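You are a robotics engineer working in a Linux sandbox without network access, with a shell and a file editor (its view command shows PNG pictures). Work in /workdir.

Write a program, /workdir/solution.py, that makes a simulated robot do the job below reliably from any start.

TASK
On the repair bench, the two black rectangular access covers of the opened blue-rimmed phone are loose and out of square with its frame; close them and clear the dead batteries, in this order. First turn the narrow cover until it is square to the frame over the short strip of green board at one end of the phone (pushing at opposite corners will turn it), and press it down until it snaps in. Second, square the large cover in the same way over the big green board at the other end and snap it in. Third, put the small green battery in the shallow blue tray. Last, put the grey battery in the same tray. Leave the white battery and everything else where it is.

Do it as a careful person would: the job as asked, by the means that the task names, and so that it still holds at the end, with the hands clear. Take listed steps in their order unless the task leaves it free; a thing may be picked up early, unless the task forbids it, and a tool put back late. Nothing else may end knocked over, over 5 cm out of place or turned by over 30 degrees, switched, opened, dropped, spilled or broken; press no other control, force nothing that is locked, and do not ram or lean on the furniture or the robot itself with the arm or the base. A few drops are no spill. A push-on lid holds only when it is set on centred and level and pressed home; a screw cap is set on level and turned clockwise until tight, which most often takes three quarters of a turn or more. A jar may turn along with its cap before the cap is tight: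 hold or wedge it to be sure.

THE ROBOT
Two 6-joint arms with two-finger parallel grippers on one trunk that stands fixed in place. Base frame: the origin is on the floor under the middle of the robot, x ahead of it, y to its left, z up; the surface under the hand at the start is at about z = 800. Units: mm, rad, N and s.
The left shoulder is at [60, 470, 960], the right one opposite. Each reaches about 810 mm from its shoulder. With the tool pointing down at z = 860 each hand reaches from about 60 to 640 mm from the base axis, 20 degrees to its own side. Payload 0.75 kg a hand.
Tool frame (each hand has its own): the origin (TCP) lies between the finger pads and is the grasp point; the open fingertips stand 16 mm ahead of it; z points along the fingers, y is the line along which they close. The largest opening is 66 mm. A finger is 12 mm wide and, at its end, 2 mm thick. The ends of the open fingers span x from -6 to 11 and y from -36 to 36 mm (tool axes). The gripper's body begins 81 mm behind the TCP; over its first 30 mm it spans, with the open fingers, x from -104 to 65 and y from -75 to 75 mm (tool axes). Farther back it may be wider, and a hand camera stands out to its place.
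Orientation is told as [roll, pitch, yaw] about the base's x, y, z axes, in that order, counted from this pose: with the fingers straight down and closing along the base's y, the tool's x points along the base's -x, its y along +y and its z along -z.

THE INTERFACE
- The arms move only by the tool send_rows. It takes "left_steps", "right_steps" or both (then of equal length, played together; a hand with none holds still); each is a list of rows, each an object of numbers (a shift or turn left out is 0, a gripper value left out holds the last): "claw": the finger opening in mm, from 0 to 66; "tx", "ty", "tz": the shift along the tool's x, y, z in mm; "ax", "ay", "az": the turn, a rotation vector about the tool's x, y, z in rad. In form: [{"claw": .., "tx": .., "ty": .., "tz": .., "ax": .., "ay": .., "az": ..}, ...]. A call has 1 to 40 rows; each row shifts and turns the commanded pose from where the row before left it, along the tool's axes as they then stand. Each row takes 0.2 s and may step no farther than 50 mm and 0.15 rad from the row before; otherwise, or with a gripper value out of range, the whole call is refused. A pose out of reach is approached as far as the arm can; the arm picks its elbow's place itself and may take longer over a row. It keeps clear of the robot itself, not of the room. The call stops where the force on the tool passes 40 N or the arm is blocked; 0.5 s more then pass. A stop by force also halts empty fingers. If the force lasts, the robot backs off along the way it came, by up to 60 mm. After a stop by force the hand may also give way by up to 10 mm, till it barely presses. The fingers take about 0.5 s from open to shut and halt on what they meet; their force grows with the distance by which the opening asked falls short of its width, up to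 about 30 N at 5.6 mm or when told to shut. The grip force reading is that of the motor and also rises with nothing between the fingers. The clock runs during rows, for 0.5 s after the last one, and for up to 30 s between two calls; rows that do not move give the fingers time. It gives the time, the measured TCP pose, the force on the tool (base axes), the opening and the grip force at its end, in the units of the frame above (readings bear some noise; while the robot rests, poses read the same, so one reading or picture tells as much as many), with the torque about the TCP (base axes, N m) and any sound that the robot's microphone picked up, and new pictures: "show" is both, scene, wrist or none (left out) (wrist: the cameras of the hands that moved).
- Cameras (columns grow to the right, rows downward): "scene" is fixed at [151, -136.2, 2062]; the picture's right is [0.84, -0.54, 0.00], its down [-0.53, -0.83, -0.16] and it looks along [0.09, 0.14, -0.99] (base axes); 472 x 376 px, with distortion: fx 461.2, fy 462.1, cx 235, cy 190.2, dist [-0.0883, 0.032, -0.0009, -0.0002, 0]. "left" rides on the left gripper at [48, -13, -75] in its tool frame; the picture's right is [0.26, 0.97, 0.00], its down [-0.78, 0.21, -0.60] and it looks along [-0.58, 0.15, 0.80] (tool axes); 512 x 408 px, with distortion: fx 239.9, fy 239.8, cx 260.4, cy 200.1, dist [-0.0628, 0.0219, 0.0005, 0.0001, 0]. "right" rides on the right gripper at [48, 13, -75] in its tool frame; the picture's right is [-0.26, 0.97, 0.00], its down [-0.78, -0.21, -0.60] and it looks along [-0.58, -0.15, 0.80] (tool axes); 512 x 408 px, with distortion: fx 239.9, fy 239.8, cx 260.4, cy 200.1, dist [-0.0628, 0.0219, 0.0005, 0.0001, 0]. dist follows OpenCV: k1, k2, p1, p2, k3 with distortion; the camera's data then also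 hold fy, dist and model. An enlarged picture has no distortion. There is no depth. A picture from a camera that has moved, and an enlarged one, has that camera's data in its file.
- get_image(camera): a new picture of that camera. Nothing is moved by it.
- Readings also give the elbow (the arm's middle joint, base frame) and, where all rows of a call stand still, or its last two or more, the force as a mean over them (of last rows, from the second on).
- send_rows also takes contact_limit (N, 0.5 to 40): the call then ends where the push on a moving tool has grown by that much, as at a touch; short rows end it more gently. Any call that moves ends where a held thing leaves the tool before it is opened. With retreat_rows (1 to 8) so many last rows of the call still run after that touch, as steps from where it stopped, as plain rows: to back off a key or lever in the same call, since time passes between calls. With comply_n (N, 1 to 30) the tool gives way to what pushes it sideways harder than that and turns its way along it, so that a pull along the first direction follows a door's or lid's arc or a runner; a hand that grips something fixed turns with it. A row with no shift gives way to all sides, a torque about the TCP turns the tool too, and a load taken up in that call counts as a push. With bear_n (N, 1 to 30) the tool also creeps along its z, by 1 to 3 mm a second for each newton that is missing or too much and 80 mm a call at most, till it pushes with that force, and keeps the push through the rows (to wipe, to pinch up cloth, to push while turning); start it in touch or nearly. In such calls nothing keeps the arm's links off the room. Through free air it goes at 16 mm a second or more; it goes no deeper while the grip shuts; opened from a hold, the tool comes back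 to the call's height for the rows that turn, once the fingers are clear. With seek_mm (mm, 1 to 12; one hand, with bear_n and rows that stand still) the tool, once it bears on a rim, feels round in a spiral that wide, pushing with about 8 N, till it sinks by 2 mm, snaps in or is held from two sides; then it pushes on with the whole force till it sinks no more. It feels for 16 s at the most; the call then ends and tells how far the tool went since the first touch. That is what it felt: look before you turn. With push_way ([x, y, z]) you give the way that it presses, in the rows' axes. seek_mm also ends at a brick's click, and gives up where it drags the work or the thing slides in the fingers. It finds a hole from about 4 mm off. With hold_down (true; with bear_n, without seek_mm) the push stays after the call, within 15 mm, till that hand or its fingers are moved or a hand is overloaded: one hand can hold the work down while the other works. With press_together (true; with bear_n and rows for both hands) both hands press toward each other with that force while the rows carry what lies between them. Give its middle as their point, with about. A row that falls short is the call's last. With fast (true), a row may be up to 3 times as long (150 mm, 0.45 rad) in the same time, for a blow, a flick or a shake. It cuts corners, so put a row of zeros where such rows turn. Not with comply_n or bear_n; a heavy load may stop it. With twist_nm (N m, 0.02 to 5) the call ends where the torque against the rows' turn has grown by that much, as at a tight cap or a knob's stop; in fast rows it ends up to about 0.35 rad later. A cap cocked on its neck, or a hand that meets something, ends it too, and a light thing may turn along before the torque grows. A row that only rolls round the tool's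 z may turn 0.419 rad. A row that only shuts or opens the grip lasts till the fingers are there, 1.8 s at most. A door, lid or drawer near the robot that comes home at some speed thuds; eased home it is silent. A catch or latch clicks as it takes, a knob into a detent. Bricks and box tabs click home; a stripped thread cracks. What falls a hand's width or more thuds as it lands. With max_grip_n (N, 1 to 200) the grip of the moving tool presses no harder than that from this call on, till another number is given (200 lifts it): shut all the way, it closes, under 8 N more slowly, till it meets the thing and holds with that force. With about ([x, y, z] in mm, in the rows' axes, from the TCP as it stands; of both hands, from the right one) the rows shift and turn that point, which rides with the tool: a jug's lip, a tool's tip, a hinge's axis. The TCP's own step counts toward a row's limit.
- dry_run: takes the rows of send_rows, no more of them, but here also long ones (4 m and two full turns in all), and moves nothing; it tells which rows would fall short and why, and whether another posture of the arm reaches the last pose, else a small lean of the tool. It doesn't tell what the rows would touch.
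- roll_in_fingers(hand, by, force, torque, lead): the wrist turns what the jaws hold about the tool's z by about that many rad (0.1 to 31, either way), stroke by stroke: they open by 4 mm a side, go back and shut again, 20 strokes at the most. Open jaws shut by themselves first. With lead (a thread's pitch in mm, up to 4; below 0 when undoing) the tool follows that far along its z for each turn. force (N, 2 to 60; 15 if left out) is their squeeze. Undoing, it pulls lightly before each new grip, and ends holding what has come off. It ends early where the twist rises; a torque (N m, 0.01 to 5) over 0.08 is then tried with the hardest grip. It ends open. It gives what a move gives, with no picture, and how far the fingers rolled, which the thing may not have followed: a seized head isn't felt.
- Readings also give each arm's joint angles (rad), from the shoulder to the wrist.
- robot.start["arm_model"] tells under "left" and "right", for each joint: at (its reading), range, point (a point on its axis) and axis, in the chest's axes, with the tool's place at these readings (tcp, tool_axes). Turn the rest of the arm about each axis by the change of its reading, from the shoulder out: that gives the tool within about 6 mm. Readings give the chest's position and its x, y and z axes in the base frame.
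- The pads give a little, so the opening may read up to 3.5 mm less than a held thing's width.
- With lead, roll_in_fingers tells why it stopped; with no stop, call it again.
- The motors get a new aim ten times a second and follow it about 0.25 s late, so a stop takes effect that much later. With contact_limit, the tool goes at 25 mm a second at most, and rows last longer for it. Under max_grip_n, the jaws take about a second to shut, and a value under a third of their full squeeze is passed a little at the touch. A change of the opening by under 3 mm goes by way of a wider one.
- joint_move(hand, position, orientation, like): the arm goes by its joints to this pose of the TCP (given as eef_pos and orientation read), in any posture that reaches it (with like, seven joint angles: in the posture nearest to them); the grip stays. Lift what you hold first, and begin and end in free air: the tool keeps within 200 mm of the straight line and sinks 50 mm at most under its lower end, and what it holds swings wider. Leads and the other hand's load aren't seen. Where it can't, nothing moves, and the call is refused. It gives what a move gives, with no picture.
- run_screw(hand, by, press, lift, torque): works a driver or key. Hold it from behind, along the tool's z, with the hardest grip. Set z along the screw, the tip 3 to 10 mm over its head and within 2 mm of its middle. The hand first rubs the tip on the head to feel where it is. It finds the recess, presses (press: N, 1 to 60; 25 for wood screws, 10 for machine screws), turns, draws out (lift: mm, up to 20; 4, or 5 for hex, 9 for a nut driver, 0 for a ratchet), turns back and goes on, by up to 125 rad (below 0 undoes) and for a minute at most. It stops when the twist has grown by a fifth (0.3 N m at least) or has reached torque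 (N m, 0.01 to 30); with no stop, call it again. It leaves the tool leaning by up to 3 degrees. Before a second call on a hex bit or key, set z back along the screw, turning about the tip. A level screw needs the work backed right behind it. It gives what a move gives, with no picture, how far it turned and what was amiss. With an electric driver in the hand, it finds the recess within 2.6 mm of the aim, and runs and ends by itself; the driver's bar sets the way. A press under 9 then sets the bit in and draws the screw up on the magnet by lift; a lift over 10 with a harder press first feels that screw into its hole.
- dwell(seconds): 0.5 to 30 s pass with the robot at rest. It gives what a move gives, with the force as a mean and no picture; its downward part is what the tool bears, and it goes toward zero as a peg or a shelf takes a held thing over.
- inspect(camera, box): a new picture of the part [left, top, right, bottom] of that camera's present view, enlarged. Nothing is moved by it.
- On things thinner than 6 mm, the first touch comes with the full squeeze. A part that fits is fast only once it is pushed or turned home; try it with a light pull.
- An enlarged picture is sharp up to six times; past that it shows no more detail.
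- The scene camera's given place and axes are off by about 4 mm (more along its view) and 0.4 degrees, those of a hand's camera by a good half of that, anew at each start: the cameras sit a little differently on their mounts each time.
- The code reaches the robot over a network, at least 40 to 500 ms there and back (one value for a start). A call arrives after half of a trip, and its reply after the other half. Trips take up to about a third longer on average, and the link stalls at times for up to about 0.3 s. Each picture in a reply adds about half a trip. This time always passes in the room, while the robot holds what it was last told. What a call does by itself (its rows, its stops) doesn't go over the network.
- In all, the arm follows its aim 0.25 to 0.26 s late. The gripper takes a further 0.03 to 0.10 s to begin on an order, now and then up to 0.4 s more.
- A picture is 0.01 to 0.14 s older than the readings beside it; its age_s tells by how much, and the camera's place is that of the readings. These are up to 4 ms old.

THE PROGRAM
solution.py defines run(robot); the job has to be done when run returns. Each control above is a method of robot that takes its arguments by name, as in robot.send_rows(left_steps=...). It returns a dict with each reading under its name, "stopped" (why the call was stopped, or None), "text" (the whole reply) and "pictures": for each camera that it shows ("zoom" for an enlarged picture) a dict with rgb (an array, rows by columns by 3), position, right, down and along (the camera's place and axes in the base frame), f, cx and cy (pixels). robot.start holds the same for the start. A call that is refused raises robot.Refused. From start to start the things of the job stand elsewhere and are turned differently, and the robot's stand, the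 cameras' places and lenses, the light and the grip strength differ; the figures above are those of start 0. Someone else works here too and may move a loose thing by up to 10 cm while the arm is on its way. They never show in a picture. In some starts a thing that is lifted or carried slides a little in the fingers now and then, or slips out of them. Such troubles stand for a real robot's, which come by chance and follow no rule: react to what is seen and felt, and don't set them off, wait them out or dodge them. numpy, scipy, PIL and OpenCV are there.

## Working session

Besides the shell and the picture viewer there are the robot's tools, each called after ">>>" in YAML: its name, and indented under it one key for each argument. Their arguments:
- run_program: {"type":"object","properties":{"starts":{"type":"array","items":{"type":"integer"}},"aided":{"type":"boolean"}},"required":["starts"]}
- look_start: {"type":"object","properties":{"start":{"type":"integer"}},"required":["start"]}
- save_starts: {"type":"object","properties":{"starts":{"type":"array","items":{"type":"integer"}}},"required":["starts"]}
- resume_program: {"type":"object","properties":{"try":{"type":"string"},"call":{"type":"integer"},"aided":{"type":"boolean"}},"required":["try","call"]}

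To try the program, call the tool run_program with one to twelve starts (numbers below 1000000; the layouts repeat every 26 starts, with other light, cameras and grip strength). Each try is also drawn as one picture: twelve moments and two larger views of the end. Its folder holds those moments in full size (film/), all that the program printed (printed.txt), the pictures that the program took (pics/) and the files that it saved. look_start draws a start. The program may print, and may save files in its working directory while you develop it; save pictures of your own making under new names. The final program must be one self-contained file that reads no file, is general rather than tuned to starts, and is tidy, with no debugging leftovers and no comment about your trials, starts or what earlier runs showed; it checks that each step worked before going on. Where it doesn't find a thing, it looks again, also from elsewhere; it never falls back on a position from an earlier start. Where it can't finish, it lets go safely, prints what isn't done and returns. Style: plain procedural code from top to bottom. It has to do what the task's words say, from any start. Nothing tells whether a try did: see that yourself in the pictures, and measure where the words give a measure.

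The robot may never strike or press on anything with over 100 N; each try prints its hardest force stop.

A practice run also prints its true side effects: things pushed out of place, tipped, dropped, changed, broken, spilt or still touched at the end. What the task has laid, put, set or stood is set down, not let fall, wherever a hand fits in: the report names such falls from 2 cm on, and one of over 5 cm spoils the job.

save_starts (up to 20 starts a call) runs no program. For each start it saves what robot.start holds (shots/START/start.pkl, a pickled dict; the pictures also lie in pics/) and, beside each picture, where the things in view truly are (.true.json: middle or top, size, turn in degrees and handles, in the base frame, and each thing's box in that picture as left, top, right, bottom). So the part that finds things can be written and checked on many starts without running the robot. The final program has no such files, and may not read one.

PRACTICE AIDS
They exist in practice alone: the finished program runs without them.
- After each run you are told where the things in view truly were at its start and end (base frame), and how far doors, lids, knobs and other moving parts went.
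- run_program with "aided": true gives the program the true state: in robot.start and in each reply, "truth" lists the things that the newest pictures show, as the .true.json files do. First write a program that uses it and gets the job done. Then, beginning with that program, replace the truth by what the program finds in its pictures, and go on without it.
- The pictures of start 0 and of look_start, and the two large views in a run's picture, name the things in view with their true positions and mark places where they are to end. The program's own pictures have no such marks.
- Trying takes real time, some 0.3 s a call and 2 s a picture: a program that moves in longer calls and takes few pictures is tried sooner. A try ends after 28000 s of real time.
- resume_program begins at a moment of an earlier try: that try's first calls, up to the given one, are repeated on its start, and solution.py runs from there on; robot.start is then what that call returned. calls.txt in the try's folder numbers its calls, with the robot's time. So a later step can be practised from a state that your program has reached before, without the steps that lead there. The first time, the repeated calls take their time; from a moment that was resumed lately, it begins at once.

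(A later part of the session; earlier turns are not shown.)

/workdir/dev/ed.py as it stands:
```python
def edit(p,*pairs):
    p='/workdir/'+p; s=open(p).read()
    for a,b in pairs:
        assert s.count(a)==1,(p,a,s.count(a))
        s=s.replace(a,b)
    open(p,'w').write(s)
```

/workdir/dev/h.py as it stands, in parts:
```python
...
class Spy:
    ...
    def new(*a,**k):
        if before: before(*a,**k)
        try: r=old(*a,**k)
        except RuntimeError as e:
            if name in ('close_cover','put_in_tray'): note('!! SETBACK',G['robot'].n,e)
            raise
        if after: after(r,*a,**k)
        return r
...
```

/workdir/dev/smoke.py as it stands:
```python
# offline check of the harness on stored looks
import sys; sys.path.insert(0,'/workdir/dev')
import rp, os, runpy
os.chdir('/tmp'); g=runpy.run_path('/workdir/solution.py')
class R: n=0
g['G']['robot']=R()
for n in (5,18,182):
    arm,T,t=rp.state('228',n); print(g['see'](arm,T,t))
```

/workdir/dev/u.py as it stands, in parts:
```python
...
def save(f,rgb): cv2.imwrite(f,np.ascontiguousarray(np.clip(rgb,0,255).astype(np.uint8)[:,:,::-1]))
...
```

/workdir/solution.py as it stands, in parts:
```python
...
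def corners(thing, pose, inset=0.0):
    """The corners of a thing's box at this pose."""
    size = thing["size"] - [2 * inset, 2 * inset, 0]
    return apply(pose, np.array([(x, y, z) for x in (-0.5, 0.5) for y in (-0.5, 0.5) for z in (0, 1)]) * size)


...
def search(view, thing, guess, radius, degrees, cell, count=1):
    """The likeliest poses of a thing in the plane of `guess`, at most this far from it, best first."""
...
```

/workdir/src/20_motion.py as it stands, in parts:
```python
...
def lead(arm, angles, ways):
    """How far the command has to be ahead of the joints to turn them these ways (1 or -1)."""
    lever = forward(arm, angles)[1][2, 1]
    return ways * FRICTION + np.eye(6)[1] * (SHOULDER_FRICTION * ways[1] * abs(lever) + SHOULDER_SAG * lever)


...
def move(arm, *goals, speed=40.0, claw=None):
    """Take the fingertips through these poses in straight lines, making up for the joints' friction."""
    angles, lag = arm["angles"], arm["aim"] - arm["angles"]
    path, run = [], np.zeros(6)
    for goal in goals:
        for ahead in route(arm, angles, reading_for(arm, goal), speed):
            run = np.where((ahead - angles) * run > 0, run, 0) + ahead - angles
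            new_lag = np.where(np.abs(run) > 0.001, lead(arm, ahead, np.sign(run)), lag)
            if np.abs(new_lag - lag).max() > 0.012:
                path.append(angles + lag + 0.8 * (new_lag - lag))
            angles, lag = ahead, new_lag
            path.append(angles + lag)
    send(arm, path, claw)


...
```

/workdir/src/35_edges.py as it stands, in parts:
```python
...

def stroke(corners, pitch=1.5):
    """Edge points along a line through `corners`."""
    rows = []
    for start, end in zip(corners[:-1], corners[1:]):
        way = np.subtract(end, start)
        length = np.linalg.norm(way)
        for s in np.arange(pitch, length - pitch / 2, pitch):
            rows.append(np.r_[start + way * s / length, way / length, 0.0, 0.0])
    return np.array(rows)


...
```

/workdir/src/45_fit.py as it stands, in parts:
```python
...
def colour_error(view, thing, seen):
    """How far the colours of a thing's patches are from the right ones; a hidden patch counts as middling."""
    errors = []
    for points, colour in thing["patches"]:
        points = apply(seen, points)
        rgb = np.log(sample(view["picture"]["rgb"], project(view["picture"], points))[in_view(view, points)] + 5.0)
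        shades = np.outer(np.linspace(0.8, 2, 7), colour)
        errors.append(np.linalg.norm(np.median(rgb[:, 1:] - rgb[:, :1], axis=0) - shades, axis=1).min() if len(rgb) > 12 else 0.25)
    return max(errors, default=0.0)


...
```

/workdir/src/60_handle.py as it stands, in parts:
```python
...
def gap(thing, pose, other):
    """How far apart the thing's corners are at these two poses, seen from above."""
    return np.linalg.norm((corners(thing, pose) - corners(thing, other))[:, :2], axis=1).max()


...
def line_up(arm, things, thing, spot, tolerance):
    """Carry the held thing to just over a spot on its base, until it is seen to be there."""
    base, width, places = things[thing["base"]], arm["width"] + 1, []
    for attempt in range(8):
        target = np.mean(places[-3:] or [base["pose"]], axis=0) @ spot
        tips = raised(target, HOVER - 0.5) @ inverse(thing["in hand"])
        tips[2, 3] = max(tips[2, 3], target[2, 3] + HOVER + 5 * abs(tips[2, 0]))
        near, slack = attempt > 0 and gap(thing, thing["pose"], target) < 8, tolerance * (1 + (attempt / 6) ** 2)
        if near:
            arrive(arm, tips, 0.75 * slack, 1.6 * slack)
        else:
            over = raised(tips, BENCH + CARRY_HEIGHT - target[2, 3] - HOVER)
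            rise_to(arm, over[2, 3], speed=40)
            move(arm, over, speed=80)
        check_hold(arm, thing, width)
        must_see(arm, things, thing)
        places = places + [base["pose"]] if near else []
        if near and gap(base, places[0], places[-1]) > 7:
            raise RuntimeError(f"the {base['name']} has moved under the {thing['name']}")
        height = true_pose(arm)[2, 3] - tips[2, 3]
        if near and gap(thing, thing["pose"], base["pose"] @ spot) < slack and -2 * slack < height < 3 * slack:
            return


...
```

```bash
cd /workdir && cat src/*.py > solution.py && python3 - <<'EOF'
import re, ast
s=open('solution.py').read().rstrip()+"\n"
open('solution.py','w').write(s)
t=ast.parse(s)
defs=[n.name for n in t.body if isinstance(n,ast.FunctionDef)]
consts=[x.id for n in t.body if isinstance(n,ast.Assign) for tg in n.targets for x in ast.walk(tg) if isinstance(x,ast.Name)]
names=[n.id for n in ast.walk(t) if isinstance(n,ast.Name) and isinstance(n.ctx,ast.Load)]
print('unused defs',[d for d in defs+consts if d not in names])
print('dup defs',[d for d in set(defs) if defs.count(d)>1])
# unused locals / args
for f in [n for n in t.body if isinstance(n,ast.FunctionDef)]:
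    st={x.id for x in ast.walk(f) if isinstance(x,ast.Name) and isinstance(x.ctx,ast.Store)}|{a.arg for a in f.args.args}
    ld={x.id for x in ast.walk(f) if isinstance(x,ast.Name) and isinstance(x.ctx,ast.Load)}
    if st-ld-{'_'}: print('unused in',f.name,st-ld)
    sh=st&set(defs)
    if sh: print('shadows in',f.name,sh)
print(len(s.splitlines()),'lines; longest',max(map(len,s.splitlines())), sum(len(l)>130 for l in s.splitlines()))
print([l for l in s.splitlines() if re.search(r'open\(|pickle|truth|debug|TODO|trial|start \d|print\(|import ',l)])
print(re.findall(r'\n{4,}',s).__len__(), 'triple blank gaps')
EOF
python3 -m pyflakes solution.py 2>&1 | head
```

```text
unused defs []
dup defs []
shadows in move {'run'}
shadows in stroke {'corners'}
shadows in colour_error {'shades'}
unused in search {'total'}
shadows in line_up {'attempt'}
unused in clear_hands {'things', '_'}
1222 lines; longest 137 8
['import itertools', 'import re', 'import cv2', 'import numpy as np', 'from numpy.linalg import inv as inverse', 'from scipy.spatial.transform import Rotation', '            print(f"Setback: {trouble}.")', '    print("Not done: " + ", ".join(things[key]["name"] for _, key in steps) if steps else "All done.")']
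0 triple blank gaps
python3.13: No module named pyflakes
```

```bash
cd /workdir && python3 - <<'EOF'
import sys
sys.path.insert(0,'dev')
from ed import edit
edit('src/20_motion.py',
("    path, run = [], np.zeros(6)\n","    path, travel = [], np.zeros(6)\n"),
("            run = np.where((ahead - angles) * run > 0, run, 0) + ahead - angles\n","            travel = np.where((ahead - angles) * travel > 0, travel, 0) + ahead - angles\n"),
("np.where(np.abs(run) > 0.001, lead(arm, ahead, np.sign(run)), lag)","np.where(np.abs(travel) > 0.001, lead(arm, ahead, np.sign(travel)), lag)"),
)
edit('src/35_edges.py',
('''def stroke(corners, pitch=1.5):
    """Edge points along a line through `corners`."""''','''def stroke(points, pitch=1.5):
    """Edge points along a line through `points`."""'''),
("zip(corners[:-1], corners[1:])","zip(points[:-1], points[1:])"),
)
edit('src/45_fit.py',
("        shades = np.outer(np.linspace(0.8, 2, 7), colour)\n","        tints = np.outer(np.linspace(0.8, 2, 7), colour)\n"),
("axis=0) - shades, axis=1)","axis=0) - tints, axis=1)"),
)
edit('src/60_handle.py',
("    for attempt in range(8):\n","    for round_ in range(8):\n"),
("near, slack = attempt > 0 and gap(thing, thing[\"pose\"], target) < 8, tolerance * (1 + (attempt / 6) ** 2)","near, slack = round_ > 0 and gap(thing, thing[\"pose\"], target) < 8, tolerance * (1 + (round_ / 6) ** 2)"),
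)
EOF
dev/mk dev/none.py && python3 dev/smoke.py && cat src/*.py > solution.py && python3 -m py_compile solution.py && diff <(cat src_old7/*.py) solution.py; tail -c 200 solution.py | od -c | tail -3; cp solution.py dev/final_v1.py
```

```text
True
True
True
174c174
<     arm["width"] = reply[side + "_grip_width"]
---
>     arm["width"], arm["load"] = reply[side + "_grip_width"], reply[side + "_contact_force"][2]
288c288
<     path, run = [], np.zeros(6)
---
>     path, travel = [], np.zeros(6)
291,292c291,292
<             run = np.where((ahead - angles) * run > 0, run, 0) + ahead - angles
<             new_lag = np.where(np.abs(run) > 0.001, lead(arm, ahead, np.sign(run)), lag)
---
>             travel = np.where((ahead - angles) * travel > 0, travel, 0) + ahead - angles
>             new_lag = np.where(np.abs(travel) > 0.001, lead(arm, ahead, np.sign(travel)), lag)
332c332,333
<         bias = np.clip(bias - 0.3 * miss - 0.5 * (miss - np.clip(miss, -1.5, 1.5)), -6, 6)
---
>         borne = arm["load"] > 12 and miss[2] > 0  # the fingers rest on something, and pushing won't take them lower
>         bias = np.clip(bias - (0.3 * miss + 0.5 * (miss - np.clip(miss, -1.5, 1.5))) * [1, 1, not borne], -6, 6)
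335c336
<         if np.hypot(*miss[:2]) < sideways and abs(miss[2]) < height and abs(twist[2]) < sideways / 50:
---
>         if np.hypot(*miss[:2]) < sideways and abs(miss[2]) < height * (1 + borne / 2) and abs(twist[2]) < sideways / 50:
434,435c435,436
< def stroke(corners, pitch=1.5):
<     """Edge points along a line through `corners`."""
---
> def stroke(points, pitch=1.5):
>     """Edge points along a line through `points`."""
437c438
<     for start, end in zip(corners[:-1], corners[1:]):
---
>     for start, end in zip(points[:-1], points[1:]):
593,594c594,595
<         shades = np.outer(np.linspace(0.8, 2, 7), colour)
<         errors.append(np.linalg.norm(np.median(rgb[:, 1:] - rgb[:, :1], axis=0) - shades, axis=1).min() if len(rgb) > 12 else 0.25)
---
>         tints = np.outer(np.linspace(0.8, 2, 7), colour)
>         errors.append(np.linalg.norm(np.median(rgb[:, 1:] - rgb[:, :1], axis=0) - tints, axis=1).min() if len(rgb) > 12 else 0.25)
1008c1009
<     if np.hypot(*miss[:2]) > 2.5 or abs(miss[2]) > 2 + 1.5 * deeper:
---
>     if np.hypot(*miss[:2]) > 2.5 or abs(miss[2]) > 2 + 2 * deeper:
1029c1030
<     for attempt in range(8):
---
>     for round_ in range(8):
1033c1034
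<         near, slack = attempt > 0 and gap(thing, thing["pose"], target) < 8, tolerance * (1 + (attempt / 6) ** 2)
---
>         near, slack = round_ > 0 and gap(thing, thing["pose"], target) < 8, tolerance * (1 + (round_ / 6) ** 2)
0000260   s   t   e   p   s       e   l   s   e       "   A   l   l    
0000300   d   o   n   e   .   "   )  \n
0000310
```

>>> run_program:
  starts: [70001,70002,70003,70004,70005,70006,70007,70008,70009,70010,70011,70012]

```text
start 70001: the program ran to its end; ended at 310 s after 132 calls; force stops 0; side effects: none; picture: runs/051_start70001/film.png
truly, at the start (base frame, mm): blue opened phone middle [383.0, -69.0, 804.0], turned -30.0 degrees; old green battery middle [231.0, -48.0, 802.0], turned -143.0 degrees; shallow blue tray middle [307.0, 91.0, 806.0], turned -88.0 degrees; worn grey battery middle [362.0, 275.0, 802.0], turned 65.0 degrees; speaker cover middle [359.0, -112.0, 806.0], turned -65.0 degrees; board cover middle [424.0, -30.0, 809.0], turned 36.0 degrees; board brush middle [570.0, 355.0, 807.0], turned -90.0 degrees; blue back cover middle [595.0, 100.0, 805.0], turned -93.0 degrees; long tweezers middle [589.0, -103.0, 807.0], turned -88.0 degrees; new white battery middle [550.0, -220.0, 806.0], turned -90.0 degrees; iron cord middle [657.0, 253.0, 807.0]; brass precision screwdriver middle [585.0, -79.0, 809.0], turned -94.0 degrees; full glue tube middle [598.0, -155.0, 812.0], turned -90.0 degrees; work board middle [615.0, -50.0, 802.0], turned -90.0 degrees
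truly, at the end (base frame, mm): blue opened phone middle [381.0, -70.0, 804.0], turned -30.0 degrees; old green battery middle [267.0, 87.0, 806.0], turned -177.0 degrees; shallow blue tray middle [305.0, 87.0, 806.0], turned -88.0 degrees; worn grey battery middle [327.0, 88.0, 806.0], turned 3.0 degrees; red probe lead middle [448.0, 609.0, 802.0]; black probe lead middle [476.0, 610.0, 802.0]; board brush middle [570.0, 355.0, 807.0], turned -90.0 degrees; silver phone middle [590.0, -405.0, 804.0], turned -87.0 degrees; blue cleaning cloth middle [594.0, -518.0, 801.0]; replacement display middle [590.0, -315.0, 801.0], turned -90.0 degrees; new white battery middle [550.0, -220.0, 806.0], turned -90.0 degrees; speaker cover middle [348.0, -127.0, 805.0], turned -30.0 degrees; tool drawer middle [387.0, 511.0, 669.0], slid to 0.0 (shut 0.0, open 340.0); iron cord middle [657.0, 253.0, 807.0]; full glue tube middle [598.0, -155.0, 812.0], turned -90.0 degrees; parcel scale middle [650.0, -650.0, 810.0], turned -90.0 degrees
truly, parts that move: tool drawer slides from 0 (shut) to 340 (open) mm: 0 at the start, 0 to 0 on the way, 0 at the end
All done.

start 70002: the program ran to its end; ended at 266 s after 128 calls; force stops 0; side effects: none; picture: runs/051_start70002/film.png
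truly, at the start (base frame, mm): blue opened phone middle [321.0, -113.0, 804.0], turned 95.0 degrees; old green battery middle [262.0, 20.0, 802.0], turned 167.0 degrees; shallow blue tray middle [404.0, 52.0, 806.0], turned 171.0 degrees; worn grey battery middle [306.0, 199.0, 802.0], turned -75.0 degrees; speaker cover middle [370.0, -108.0, 806.0], turned 61.0 degrees; board cover middle [265.0, -102.0, 809.0], turned 161.0 degrees; board brush middle [570.0, 255.0, 807.0], turned -90.0 degrees; long tweezers middle [589.0, -203.0, 807.0], turned -88.0 degrees; brass precision screwdriver middle [585.0, -179.0, 809.0], turned -94.0 degrees; iron cord middle [657.0, 153.0, 807.0]; blue back cover middle [595.0, 0.0, 805.0], turned -93.0 degrees; work board middle [615.0, -150.0, 802.0], turned -90.0 degrees; full glue tube middle [598.0, -255.0, 812.0], turned -90.0 degrees; new white battery middle [550.0, -320.0, 806.0], turned -90.0 degrees; red probe lead middle [448.0, 509.0, 802.0]; black probe lead middle [476.0, 510.0, 802.0]
truly, at the end (base frame, mm): blue opened phone middle [316.0, -114.0, 804.0], turned 96.0 degrees; old green battery middle [409.0, 90.0, 806.0], turned -99.0 degrees; shallow blue tray middle [404.0, 52.0, 806.0], turned 171.0 degrees; worn grey battery middle [399.0, 31.0, 806.0], turned -99.0 degrees; red probe lead middle [448.0, 509.0, 802.0]; black probe lead middle [476.0, 510.0, 802.0]; new white battery middle [550.0, -320.0, 806.0], turned -90.0 degrees; replacement display middle [590.0, -415.0, 801.0], turned -90.0 degrees; silver phone middle [590.0, -505.0, 804.0], turned -87.0 degrees; tool drawer middle [387.0, 411.0, 669.0], slid to 0.0 (shut 0.0, open 340.0); board brush middle [570.0, 255.0, 807.0], turned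 -90.0 degrees; full glue tube middle [598.0, -255.0, 812.0], turned -90.0 degrees; board cover middle [269.0, -119.0, 805.0], turned 96.0 degrees; speaker cover middle [382.0, -107.0, 805.0], turned 96.0 degrees; long tweezers middle [589.0, -203.0, 807.0], turned -88.0 degrees; blue cleaning cloth middle [594.0, -618.0, 801.0]
truly, parts that move: tool drawer slides from 0 (shut) to 340 (open) mm: 0 at the start, 0 to 0 on the way, 0 at the end
All done.

start 70003: the program ran to its end; ended at 354 s after 152 calls; force stops 0; side effects: none; picture: runs/051_start70003/film.png
truly, at the start (base frame, mm): blue opened phone middle [484.0, -81.0, 804.0], turned -168.0 degrees; old green battery middle [339.0, 51.0, 802.0], turned -101.0 degrees; shallow blue tray middle [525.0, 98.0, 806.0], turned 176.0 degrees; worn grey battery middle [392.0, 188.0, 802.0], turned -27.0 degrees; board cover middle [479.0, -138.0, 809.0], turned -102.0 degrees; speaker cover middle [473.0, -33.0, 806.0], turned 157.0 degrees; new white battery middle [650.0, -220.0, 806.0], turned -90.0 degrees; long tweezers middle [689.0, -103.0, 807.0], turned -88.0 degrees; full glue tube middle [698.0, -155.0, 812.0], turned -90.0 degrees; brass precision screwdriver middle [685.0, -79.0, 809.0], turned -94.0 degrees; work board middle [715.0, -50.0, 802.0], turned -90.0 degrees
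truly, at the end (base frame, mm): blue opened phone middle [483.0, -80.0, 804.0], turned -168.0 degrees; old green battery middle [525.0, 135.0, 806.0], turned -94.0 degrees; shallow blue tray middle [525.0, 98.0, 806.0], turned 176.0 degrees; worn grey battery middle [523.0, 76.0, 806.0], turned -94.0 degrees; red probe lead middle [548.0, 609.0, 802.0]; board cover middle [493.0, -127.0, 805.0], turned -168.0 degrees; board brush middle [670.0, 355.0, 807.0], turned -90.0 degrees; silver phone middle [690.0, -405.0, 804.0], turned -87.0 degrees; replacement display middle [690.0, -315.0, 801.0], turned -90.0 degrees; new white battery middle [650.0, -220.0, 806.0], turned -90.0 degrees; blue cleaning cloth middle [694.0, -518.0, 801.0]
truly, parts that move: tool drawer slides from 0 (shut) to 340 (open) mm: 0 at the start, 0 to 0 on the way, 0 at the end
Setback: the fingers did not come down around the narrow cover.
All done.

start 70004: the program ran to its end; ended at 237 s after 112 calls; force stops 0; side effects: none; picture: runs/051_start70004/film.png
truly, at the start (base frame, mm): blue opened phone middle [451.0, -182.0, 804.0], turned -29.0 degrees; old green battery middle [365.0, 16.0, 802.0], turned 121.0 degrees; shallow blue tray middle [499.0, 17.0, 806.0], turned 1.0 degrees; worn grey battery middle [388.0, 193.0, 802.0], turned 69.0 degrees; speaker cover middle [428.0, -225.0, 806.0], turned -63.0 degrees; board cover middle [492.0, -143.0, 809.0], turned 37.0 degrees
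truly, at the end (base frame, mm): blue opened phone middle [448.0, -183.0, 804.0], turned -29.0 degrees; old green battery middle [498.0, 49.0, 806.0], turned 91.0 degrees; shallow blue tray middle [499.0, 17.0, 806.0], turned 1.0 degrees; worn grey battery middle [498.0, -7.0, 809.0], turned -179.0 degrees; speaker cover middle [417.0, -241.0, 805.0], turned -29.0 degrees; red probe lead middle [548.0, 509.0, 802.0]; black probe lead middle [576.0, 510.0, 802.0]; board cover middle [471.0, -142.0, 805.0], turned -29.0 degrees; new white battery middle [650.0, -320.0, 806.0], turned -90.0 degrees; replacement display middle [690.0, -415.0, 801.0], turned -90.0 degrees; silver phone middle [690.0, -505.0, 804.0], turned -87.0 degrees; board brush middle [670.0, 255.0, 807.0], turned -90.0 degrees
truly, parts that move: tool drawer slides from 0 (shut) to 340 (open) mm: 0 at the start, 0 to 0 on the way, 0 at the end
All done.

start 70005: the program ran to its end; ended at 282 s after 144 calls; force stops 0; side effects: none; picture: runs/051_start70005/film.png
truly, at the start (base frame, mm): blue opened phone middle [392.0, -126.0, 804.0], turned -160.0 degrees; old green battery middle [270.0, 44.0, 802.0], turned 155.0 degrees; shallow blue tray middle [397.0, 82.0, 806.0], turned -164.0 degrees; worn grey battery middle [317.0, 238.0, 802.0], turned -42.0 degrees; speaker cover middle [375.0, -80.0, 806.0], turned 165.0 degrees; board cover middle [395.0, -183.0, 809.0], turned -94.0 degrees; board brush middle [570.0, 305.0, 807.0], turned -90.0 degrees; long tweezers middle [589.0, -153.0, 807.0], turned -88.0 degrees; brass precision screwdriver middle [585.0, -129.0, 809.0], turned -94.0 degrees; blue back cover middle [595.0, 50.0, 805.0], turned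 -93.0 degrees; iron cord middle [657.0, 203.0, 807.0]; work board middle [615.0, -100.0, 802.0], turned -90.0 degrees; new white battery middle [550.0, -270.0, 806.0], turned -90.0 degrees; full glue tube middle [598.0, -205.0, 812.0], turned -90.0 degrees; red probe lead middle [448.0, 559.0, 802.0]; black probe lead middle [476.0, 560.0, 802.0]
truly, at the end (base frame, mm): blue opened phone middle [391.0, -125.0, 804.0], turned -160.0 degrees; old green battery middle [386.0, 119.0, 806.0], turned 106.0 degrees; shallow blue tray middle [397.0, 82.0, 806.0], turned -164.0 degrees; worn grey battery middle [401.0, 62.0, 806.0], turned -74.0 degrees; red probe lead middle [448.0, 559.0, 802.0]; black probe lead middle [476.0, 560.0, 802.0]; silver phone middle [590.0, -455.0, 804.0], turned -87.0 degrees; new white battery middle [550.0, -270.0, 806.0], turned -90.0 degrees; replacement display middle [590.0, -365.0, 801.0], turned -90.0 degrees; board cover middle [407.0, -170.0, 805.0], turned -160.0 degrees; board brush middle [570.0, 305.0, 807.0], turned -90.0 degrees; blue cleaning cloth middle [594.0, -568.0, 801.0]; full glue tube middle [598.0, -205.0, 812.0], turned -90.0 degrees; long tweezers middle [589.0, -153.0, 807.0], turned -88.0 degrees; speaker cover middle [369.0, -63.0, 805.0], turned -160.0 degrees; gold phone chassis middle [720.0, 395.0, 803.0], turned -90.0 degrees
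All done.

start 70006: the program ran to its end; ended at 232 s after 118 calls; force stops 0; side effects: none; picture: runs/051_start70006/film.png
truly, at the start (base frame, mm): blue opened phone middle [357.0, -113.0, 804.0], turned -46.0 degrees; old green battery middle [267.0, 14.0, 802.0], turned -95.0 degrees; shallow blue tray middle [410.0, 130.0, 806.0], turned -159.0 degrees; worn grey battery middle [250.0, 112.0, 802.0], turned 55.0 degrees; speaker cover middle [322.0, -147.0, 806.0], turned -81.0 degrees; board cover middle [407.0, -87.0, 809.0], turned 20.0 degrees; board brush middle [570.0, 305.0, 807.0], turned -90.0 degrees; long tweezers middle [589.0, -153.0, 807.0], turned -88.0 degrees; brass precision screwdriver middle [585.0, -129.0, 809.0], turned -94.0 degrees; new white battery middle [550.0, -270.0, 806.0], turned -90.0 degrees; iron cord middle [657.0, 203.0, 807.0]; full glue tube middle [598.0, -205.0, 812.0], turned -90.0 degrees; work board middle [615.0, -100.0, 802.0], turned -90.0 degrees; blue back cover middle [595.0, 50.0, 805.0], turned -93.0 degrees; red probe lead middle [448.0, 559.0, 802.0]; black probe lead middle [476.0, 560.0, 802.0]
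truly, at the end (base frame, mm): blue opened phone middle [355.0, -115.0, 804.0], turned -46.0 degrees; old green battery middle [396.0, 166.0, 806.0], turned -69.0 degrees; shallow blue tray middle [409.0, 130.0, 806.0], turned -159.0 degrees; worn grey battery middle [416.0, 110.0, 806.0], turned 110.0 degrees; red probe lead middle [448.0, 559.0, 802.0]; black probe lead middle [476.0, 560.0, 802.0]; silver phone middle [590.0, -455.0, 804.0], turned -87.0 degrees; board brush middle [570.0, 305.0, 807.0], turned -90.0 degrees; new white battery middle [550.0, -270.0, 806.0], turned -90.0 degrees; replacement display middle [590.0, -365.0, 801.0], turned -90.0 degrees; speaker cover middle [307.0, -161.0, 805.0], turned -46.0 degrees; blue cleaning cloth middle [594.0, -568.0, 801.0]; full glue tube middle [598.0, -205.0, 812.0], turned -90.0 degrees; red probe middle [690.0, 495.0, 805.0], turned 90.0 degrees; board cover middle [389.0, -82.0, 805.0], turned -46.0 degrees; black probe middle [690.0, 525.0, 805.0], turned 90.0 degrees
truly, parts that move: multimeter dial turns from 0 (shut) to 60 (open) degrees: 0 at the start, 0 to 0 on the way, 0 at the end
All done.

start 70007: the program ran to its end; ended at 276 s after 144 calls; force stops 0; side effects: none; picture: runs/051_start70007/film.png
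truly, at the start (base frame, mm): blue opened phone middle [503.0, -128.0, 804.0], turned -40.0 degrees; old green battery middle [376.0, -66.0, 802.0], turned -91.0 degrees; shallow blue tray middle [377.0, 73.0, 806.0], turned -21.0 degrees; worn grey battery middle [483.0, 217.0, 802.0], turned -165.0 degrees; speaker cover middle [472.0, -166.0, 806.0], turned -74.0 degrees; board cover middle [550.0, -97.0, 809.0], turned 26.0 degrees; board brush middle [670.0, 305.0, 807.0], turned -90.0 degrees
truly, at the end (base frame, mm): blue opened phone middle [494.0, -134.0, 804.0], turned -38.0 degrees; old green battery middle [363.0, 37.0, 806.0], turned -111.0 degrees; shallow blue tray middle [376.0, 73.0, 806.0], turned -21.0 degrees; worn grey battery middle [385.0, 94.0, 806.0], turned 159.0 degrees; red probe lead middle [548.0, 559.0, 802.0]; speaker cover middle [453.0, -186.0, 805.0], turned -39.0 degrees; black probe lead middle [576.0, 560.0, 802.0]; new white battery middle [650.0, -270.0, 806.0], turned -90.0 degrees; silver phone middle [690.0, -455.0, 804.0], turned -87.0 degrees; replacement display middle [690.0, -365.0, 801.0], turned -90.0 degrees; board cover middle [523.0, -97.0, 805.0], turned -38.0 degrees; blue cleaning cloth middle [694.0, -568.0, 801.0]
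truly, parts that move: tool drawer slides from 0 (shut) to 340 (open) mm: 0 at the start, 0 to 0 on the way, 0 at the end
All done.

start 70008: the program ran to its end; ended at 315 s after 147 calls; force stops 0; side effects: none; picture: runs/051_start70008/film.png
truly, at the start (base frame, mm): blue opened phone middle [312.0, -132.0, 804.0], turned -163.0 degrees; old green battery middle [296.0, 0.0, 802.0], turned -179.0 degrees; shallow blue tray middle [414.0, 70.0, 806.0], turned -5.0 degrees; worn grey battery middle [282.0, 230.0, 802.0], turned -77.0 degrees; speaker cover middle [297.0, -86.0, 806.0], turned 162.0 degrees; board cover middle [312.0, -189.0, 809.0], turned -97.0 degrees; long tweezers middle [589.0, -153.0, 807.0], turned -88.0 degrees; brass precision screwdriver middle [585.0, -129.0, 809.0], turned -94.0 degrees; work board middle [615.0, -100.0, 802.0], turned -90.0 degrees; blue back cover middle [595.0, 50.0, 805.0], turned -93.0 degrees; full glue tube middle [598.0, -205.0, 812.0], turned -90.0 degrees; new white battery middle [550.0, -270.0, 806.0], turned -90.0 degrees; board brush middle [570.0, 305.0, 807.0], turned -90.0 degrees; orange opening pick middle [699.0, -157.0, 804.0], turned -70.0 degrees; rubber band middle [710.0, -40.0, 805.0]; rubber band middle [710.0, -105.0, 805.0]
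truly, at the end (base frame, mm): blue opened phone middle [310.0, -136.0, 804.0], turned -162.0 degrees; old green battery middle [416.0, 104.0, 806.0], turned -94.0 degrees; shallow blue tray middle [414.0, 70.0, 806.0], turned -5.0 degrees; worn grey battery middle [411.0, 48.0, 806.0], turned -95.0 degrees; red probe lead middle [448.0, 559.0, 802.0]; black probe lead middle [476.0, 560.0, 802.0]; board cover middle [324.0, -181.0, 805.0], turned -162.0 degrees; silver phone middle [590.0, -455.0, 804.0], turned -87.0 degrees; board brush middle [570.0, 305.0, 807.0], turned -90.0 degrees; new white battery middle [550.0, -270.0, 806.0], turned -90.0 degrees; replacement display middle [590.0, -365.0, 801.0], turned -90.0 degrees; tool drawer middle [387.0, 461.0, 669.0], slid to 0.0 (shut 0.0, open 340.0); blue cleaning cloth middle [594.0, -568.0, 801.0]; full glue tube middle [598.0, -205.0, 812.0], turned -90.0 degrees; red probe middle [691.0, 495.0, 805.0], turned 90.0 degrees; black probe middle [691.0, 525.0, 805.0], turned 90.0 degrees
truly, parts that move: tool drawer slides from 0 (shut) to 340 (open) mm: 0 at the start, 0 to 0 on the way, 0 at the end; multimeter dial turns from 0 (shut) to 60 (open) degrees: 0 at the start, 0 to 0 on the way, 0 at the end; display drawer slides from 0 (shut) to 340 (open) mm: 0 at the start, 0 to 0 on the way, 0 at the end
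Setback: the right hand stopped in row 8 (right hand): the held thing left the tool.
Setback: the large cover is not in the fingers.
Setback: the green battery is not in the fingers.
All done.

start 70009: the program ran to its end; ended at 329 s after 164 calls; force stops 0; side effects: none; picture: runs/051_start70009/film.png
truly, at the start (base frame, mm): blue opened phone middle [411.0, -136.0, 804.0], turned -80.0 degrees; old green battery middle [325.0, 78.0, 802.0], turned 167.0 degrees; shallow blue tray middle [455.0, 57.0, 806.0], turned -26.0 degrees; worn grey battery middle [322.0, 223.0, 802.0], turned -10.0 degrees; speaker cover middle [363.0, -145.0, 806.0], turned -115.0 degrees; board cover middle [467.0, -143.0, 809.0], turned -14.0 degrees; board brush middle [620.0, 305.0, 807.0], turned -90.0 degrees; blue back cover middle [645.0, 50.0, 805.0], turned -93.0 degrees; red probe lead middle [498.0, 559.0, 802.0]; iron cord middle [707.0, 203.0, 807.0]; long tweezers middle [639.0, -153.0, 807.0], turned -88.0 degrees; black probe lead middle [526.0, 560.0, 802.0]; new white battery middle [600.0, -270.0, 806.0], turned -90.0 degrees; brass precision screwdriver middle [635.0, -129.0, 809.0], turned -94.0 degrees
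truly, at the end (base frame, mm): blue opened phone middle [408.0, -137.0, 804.0], turned -80.0 degrees; old green battery middle [472.0, 89.0, 806.0], turned -116.0 degrees; shallow blue tray middle [456.0, 58.0, 806.0], turned -26.0 degrees; worn grey battery middle [447.0, 35.0, 806.0], turned -116.0 degrees; red probe lead middle [498.0, 559.0, 802.0]; black probe lead middle [526.0, 560.0, 802.0]; speaker cover middle [343.0, -148.0, 805.0], turned -80.0 degrees; board brush middle [620.0, 305.0, 807.0], turned -90.0 degrees; new white battery middle [600.0, -270.0, 806.0], turned -90.0 degrees; silver phone middle [640.0, -455.0, 804.0], turned -87.0 degrees; replacement display middle [640.0, -365.0, 801.0], turned -90.0 degrees; board cover middle [454.0, -128.0, 805.0], turned -80.0 degrees; blue cleaning cloth middle [644.0, -568.0, 801.0]; full glue tube middle [648.0, -205.0, 812.0], turned -90.0 degrees
Setback: the right hand stopped in row 10 (right hand): the held thing left the tool.
Setback: the right hand stopped in row 5 (right hand): the held thing left the tool.
Setback: the green battery is not in the fingers.
All done.

start 70010: the program ran to its end; ended at 213 s after 122 calls; force stops 0; side effects: none; picture: runs/051_start70010/film.png
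truly, at the start (base frame, mm): blue opened phone middle [329.0, -80.0, 804.0], turned 57.0 degrees; old green battery middle [303.0, 84.0, 802.0], turned -99.0 degrees; shallow blue tray middle [421.0, 104.0, 806.0], turned -177.0 degrees; worn grey battery middle [290.0, 298.0, 802.0], turned 114.0 degrees; board cover middle [292.0, -37.0, 809.0], turned 123.0 degrees; speaker cover middle [370.0, -106.0, 806.0], turned 23.0 degrees; board brush middle [570.0, 355.0, 807.0], turned -90.0 degrees; long tweezers middle [589.0, -103.0, 807.0], turned -88.0 degrees; red probe lead middle [448.0, 609.0, 802.0]; black probe lead middle [476.0, 610.0, 802.0]; new white battery middle [550.0, -220.0, 806.0], turned -90.0 degrees; brass precision screwdriver middle [585.0, -79.0, 809.0], turned -94.0 degrees; iron cord middle [657.0, 253.0, 807.0]; full glue tube middle [598.0, -155.0, 812.0], turned -90.0 degrees; work board middle [615.0, -50.0, 802.0], turned -90.0 degrees; blue back cover middle [595.0, 100.0, 805.0], turned -93.0 degrees
truly, at the end (base frame, mm): blue opened phone middle [328.0, -81.0, 804.0], turned 57.0 degrees; old green battery middle [423.0, 67.0, 806.0], turned -88.0 degrees; shallow blue tray middle [423.0, 106.0, 806.0], turned -177.0 degrees; worn grey battery middle [420.0, 127.0, 806.0], turned 93.0 degrees; red probe lead middle [448.0, 609.0, 802.0]; board brush middle [570.0, 355.0, 807.0], turned -90.0 degrees; silver phone middle [590.0, -405.0, 804.0], turned -87.0 degrees; replacement display middle [590.0, -315.0, 801.0], turned -90.0 degrees; blue cleaning cloth middle [594.0, -518.0, 801.0]; new white battery middle [550.0, -220.0, 806.0], turned -90.0 degrees; tool drawer middle [387.0, 511.0, 669.0], slid to 0.0 (shut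 0.0, open 340.0); speaker cover middle [383.0, -117.0, 805.0], turned 57.0 degrees; iron cord middle [657.0, 253.0, 807.0]; red probe middle [691.0, 545.0, 805.0], turned 90.0 degrees; full glue tube middle [598.0, -155.0, 812.0], turned -90.0 degrees; board cover middle [288.0, -56.0, 805.0], turned 57.0 degrees
truly, parts that move: tare key slides from 0 (shut) to 2 (open) mm: -0 at the start, -0 to -0 on the way, -0 at the end; tool drawer slides from 0 (shut) to 340 (open) mm: 0 at the start, 0 to 0 on the way, 0 at the end; display drawer slides from 0 (shut) to 340 (open) mm: 0 at the start, 0 to 0 on the way, 0 at the end
All done.

start 70011: the program ran to its end; ended at 306 s after 152 calls; force stops 0; side effects: none; picture: runs/051_start70011/film.png
truly, at the start (base frame, mm): blue opened phone middle [442.0, -73.0, 804.0], turned -18.0 degrees; old green battery middle [291.0, 15.0, 802.0], turned 139.0 degrees; shallow blue tray middle [454.0, 120.0, 806.0], turned -109.0 degrees; worn grey battery middle [340.0, 294.0, 802.0], turned 138.0 degrees; speaker cover middle [427.0, -120.0, 806.0], turned -53.0 degrees; board cover middle [475.0, -27.0, 809.0], turned 47.0 degrees; long tweezers middle [639.0, -103.0, 807.0], turned -88.0 degrees; new white battery middle [600.0, -220.0, 806.0], turned -90.0 degrees; brass precision screwdriver middle [635.0, -79.0, 809.0], turned -94.0 degrees; full glue tube middle [648.0, -155.0, 812.0], turned -90.0 degrees; work board middle [665.0, -50.0, 802.0], turned -90.0 degrees; blue back cover middle [645.0, 100.0, 805.0], turned -93.0 degrees; replacement display middle [640.0, -315.0, 801.0], turned -90.0 degrees; board brush middle [620.0, 355.0, 807.0], turned -90.0 degrees; orange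 opening pick middle [749.0, -107.0, 804.0], turned -70.0 degrees
truly, at the end (base frame, mm): blue opened phone middle [438.0, -76.0, 804.0], turned -18.0 degrees; old green battery middle [417.0, 131.0, 806.0], turned 161.0 degrees; shallow blue tray middle [454.0, 120.0, 806.0], turned -109.0 degrees; worn grey battery middle [474.0, 113.0, 806.0], turned 161.0 degrees; red probe lead middle [498.0, 609.0, 802.0]; speaker cover middle [417.0, -138.0, 805.0], turned -18.0 degrees; board brush middle [620.0, 355.0, 807.0], turned -90.0 degrees; silver phone middle [640.0, -405.0, 804.0], turned -87.0 degrees; replacement display middle [640.0, -315.0, 801.0], turned -90.0 degrees; blue cleaning cloth middle [644.0, -518.0, 801.0]; new white battery middle [600.0, -220.0, 806.0], turned -90.0 degrees
truly, parts that move: tool drawer slides from 0 (shut) to 340 (open) mm: 0 at the start, 0 to 0 on the way, 0 at the end
All done.

start 70012: the program ran to its end; ended at 226 s after 124 calls; force stops 0; side effects: none; picture: runs/051_start70012/film.png
truly, at the start (base frame, mm): blue opened phone middle [463.0, -116.0, 804.0], turned -9.0 degrees; old green battery middle [343.0, 47.0, 802.0], turned -85.0 degrees; shallow blue tray middle [475.0, 196.0, 806.0], turned -92.0 degrees; worn grey battery middle [298.0, 133.0, 802.0], turned -161.0 degrees; speaker cover middle [456.0, -164.0, 806.0], turned -44.0 degrees; board cover middle [488.0, -65.0, 809.0], turned 57.0 degrees; long tweezers middle [639.0, -153.0, 807.0], turned -88.0 degrees; brass precision screwdriver middle [635.0, -129.0, 809.0], turned -94.0 degrees; new white battery middle [600.0, -270.0, 806.0], turned -90.0 degrees; work board middle [665.0, -100.0, 802.0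], turned -90.0 degrees; full glue tube middle [648.0, -205.0, 812.0], turned -90.0 degrees; blue back cover middle [645.0, 50.0, 805.0], turned -93.0 degrees; board brush middle [620.0, 305.0, 807.0], turned -90.0 degrees
truly, at the end (base frame, mm): blue opened phone middle [461.0, -118.0, 804.0], turned -9.0 degrees; old green battery middle [512.0, 195.0, 806.0], turned -2.0 degrees; shallow blue tray middle [475.0, 196.0, 806.0], turned -92.0 degrees; worn grey battery middle [452.0, 197.0, 806.0], turned 178.0 degrees; red probe lead middle [498.0, 559.0, 802.0]; black probe lead middle [526.0, 560.0, 802.0]; speaker cover middle [451.0, -183.0, 805.0], turned -9.0 degrees; silver phone middle [640.0, -455.0, 804.0], turned -87.0 degrees; new white battery middle [600.0, -270.0, 806.0], turned -90.0 degrees; replacement display middle [640.0, -365.0, 801.0], turned -90.0 degrees; board brush middle [620.0, 305.0, 807.0], turned -90.0 degrees; blue cleaning cloth middle [644.0, -568.0, 801.0]; full glue tube middle [648.0, -205.0, 812.0], turned -90.0 degrees; board cover middle [469.0, -71.0, 805.0], turned -9.0 degrees
truly, parts that move: tool drawer slides from 0 (shut) to 340 (open) mm: 0 at the start, 0 to 0 on the way, 0 at the end
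All done.
```

View /workdir/runs/051_start70008/film.png

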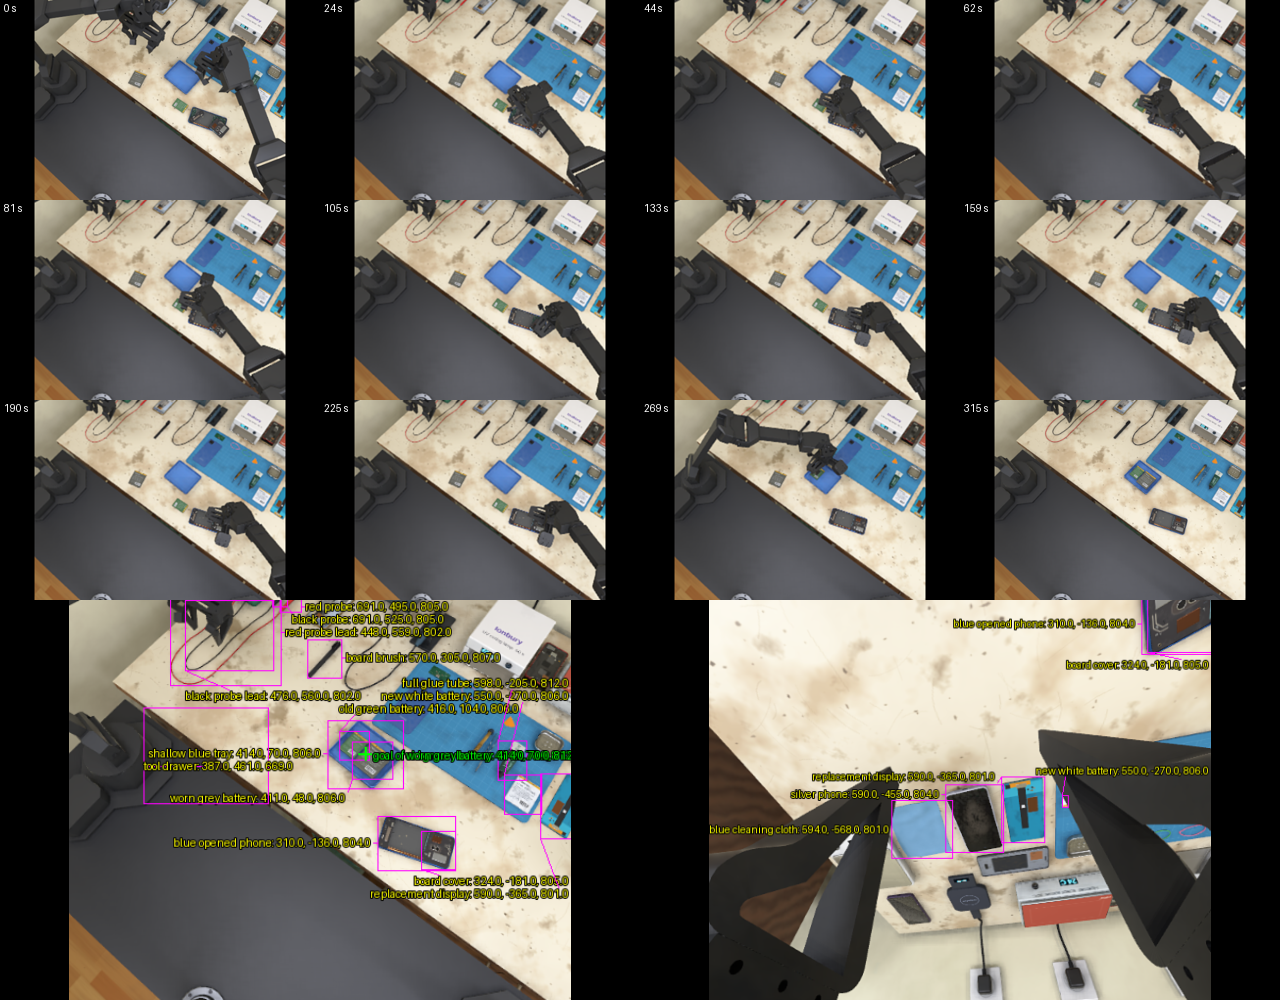

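```bash
cd /workdir && python3 - <<'EOF'
import glob
from PIL import Image, ImageDraw
ims=[]
for d in sorted(glob.glob('runs/051_*')):
    p=sorted(glob.glob(d+'/pics/*.png'))
    im=Image.open(p[-1]).convert('RGB').resize((320,255)); ImageDraw.Draw(im).text((4,4),d[-5:],fill=(255,255,0)); ims.append(im)
W=Image.new('RGB',(1280,765))
for i,im in enumerate(ims): W.paste(im,((i%4)*320,(i//4)*255))
W.save('dev/ends_a.png')
EOF
grep -c . runs/051_start70008/calls.txt; grep -i -m5 "snap" runs/051_start70008/calls.txt; head -5 runs/051_start70008/calls.txt | cut -c1-200
```

```text
147
1 3.7 s send_rows
2 6.0 s send_rows
3 6.1 s inspect
4 17.0 s send_rows
5 17.2 s get_image
```

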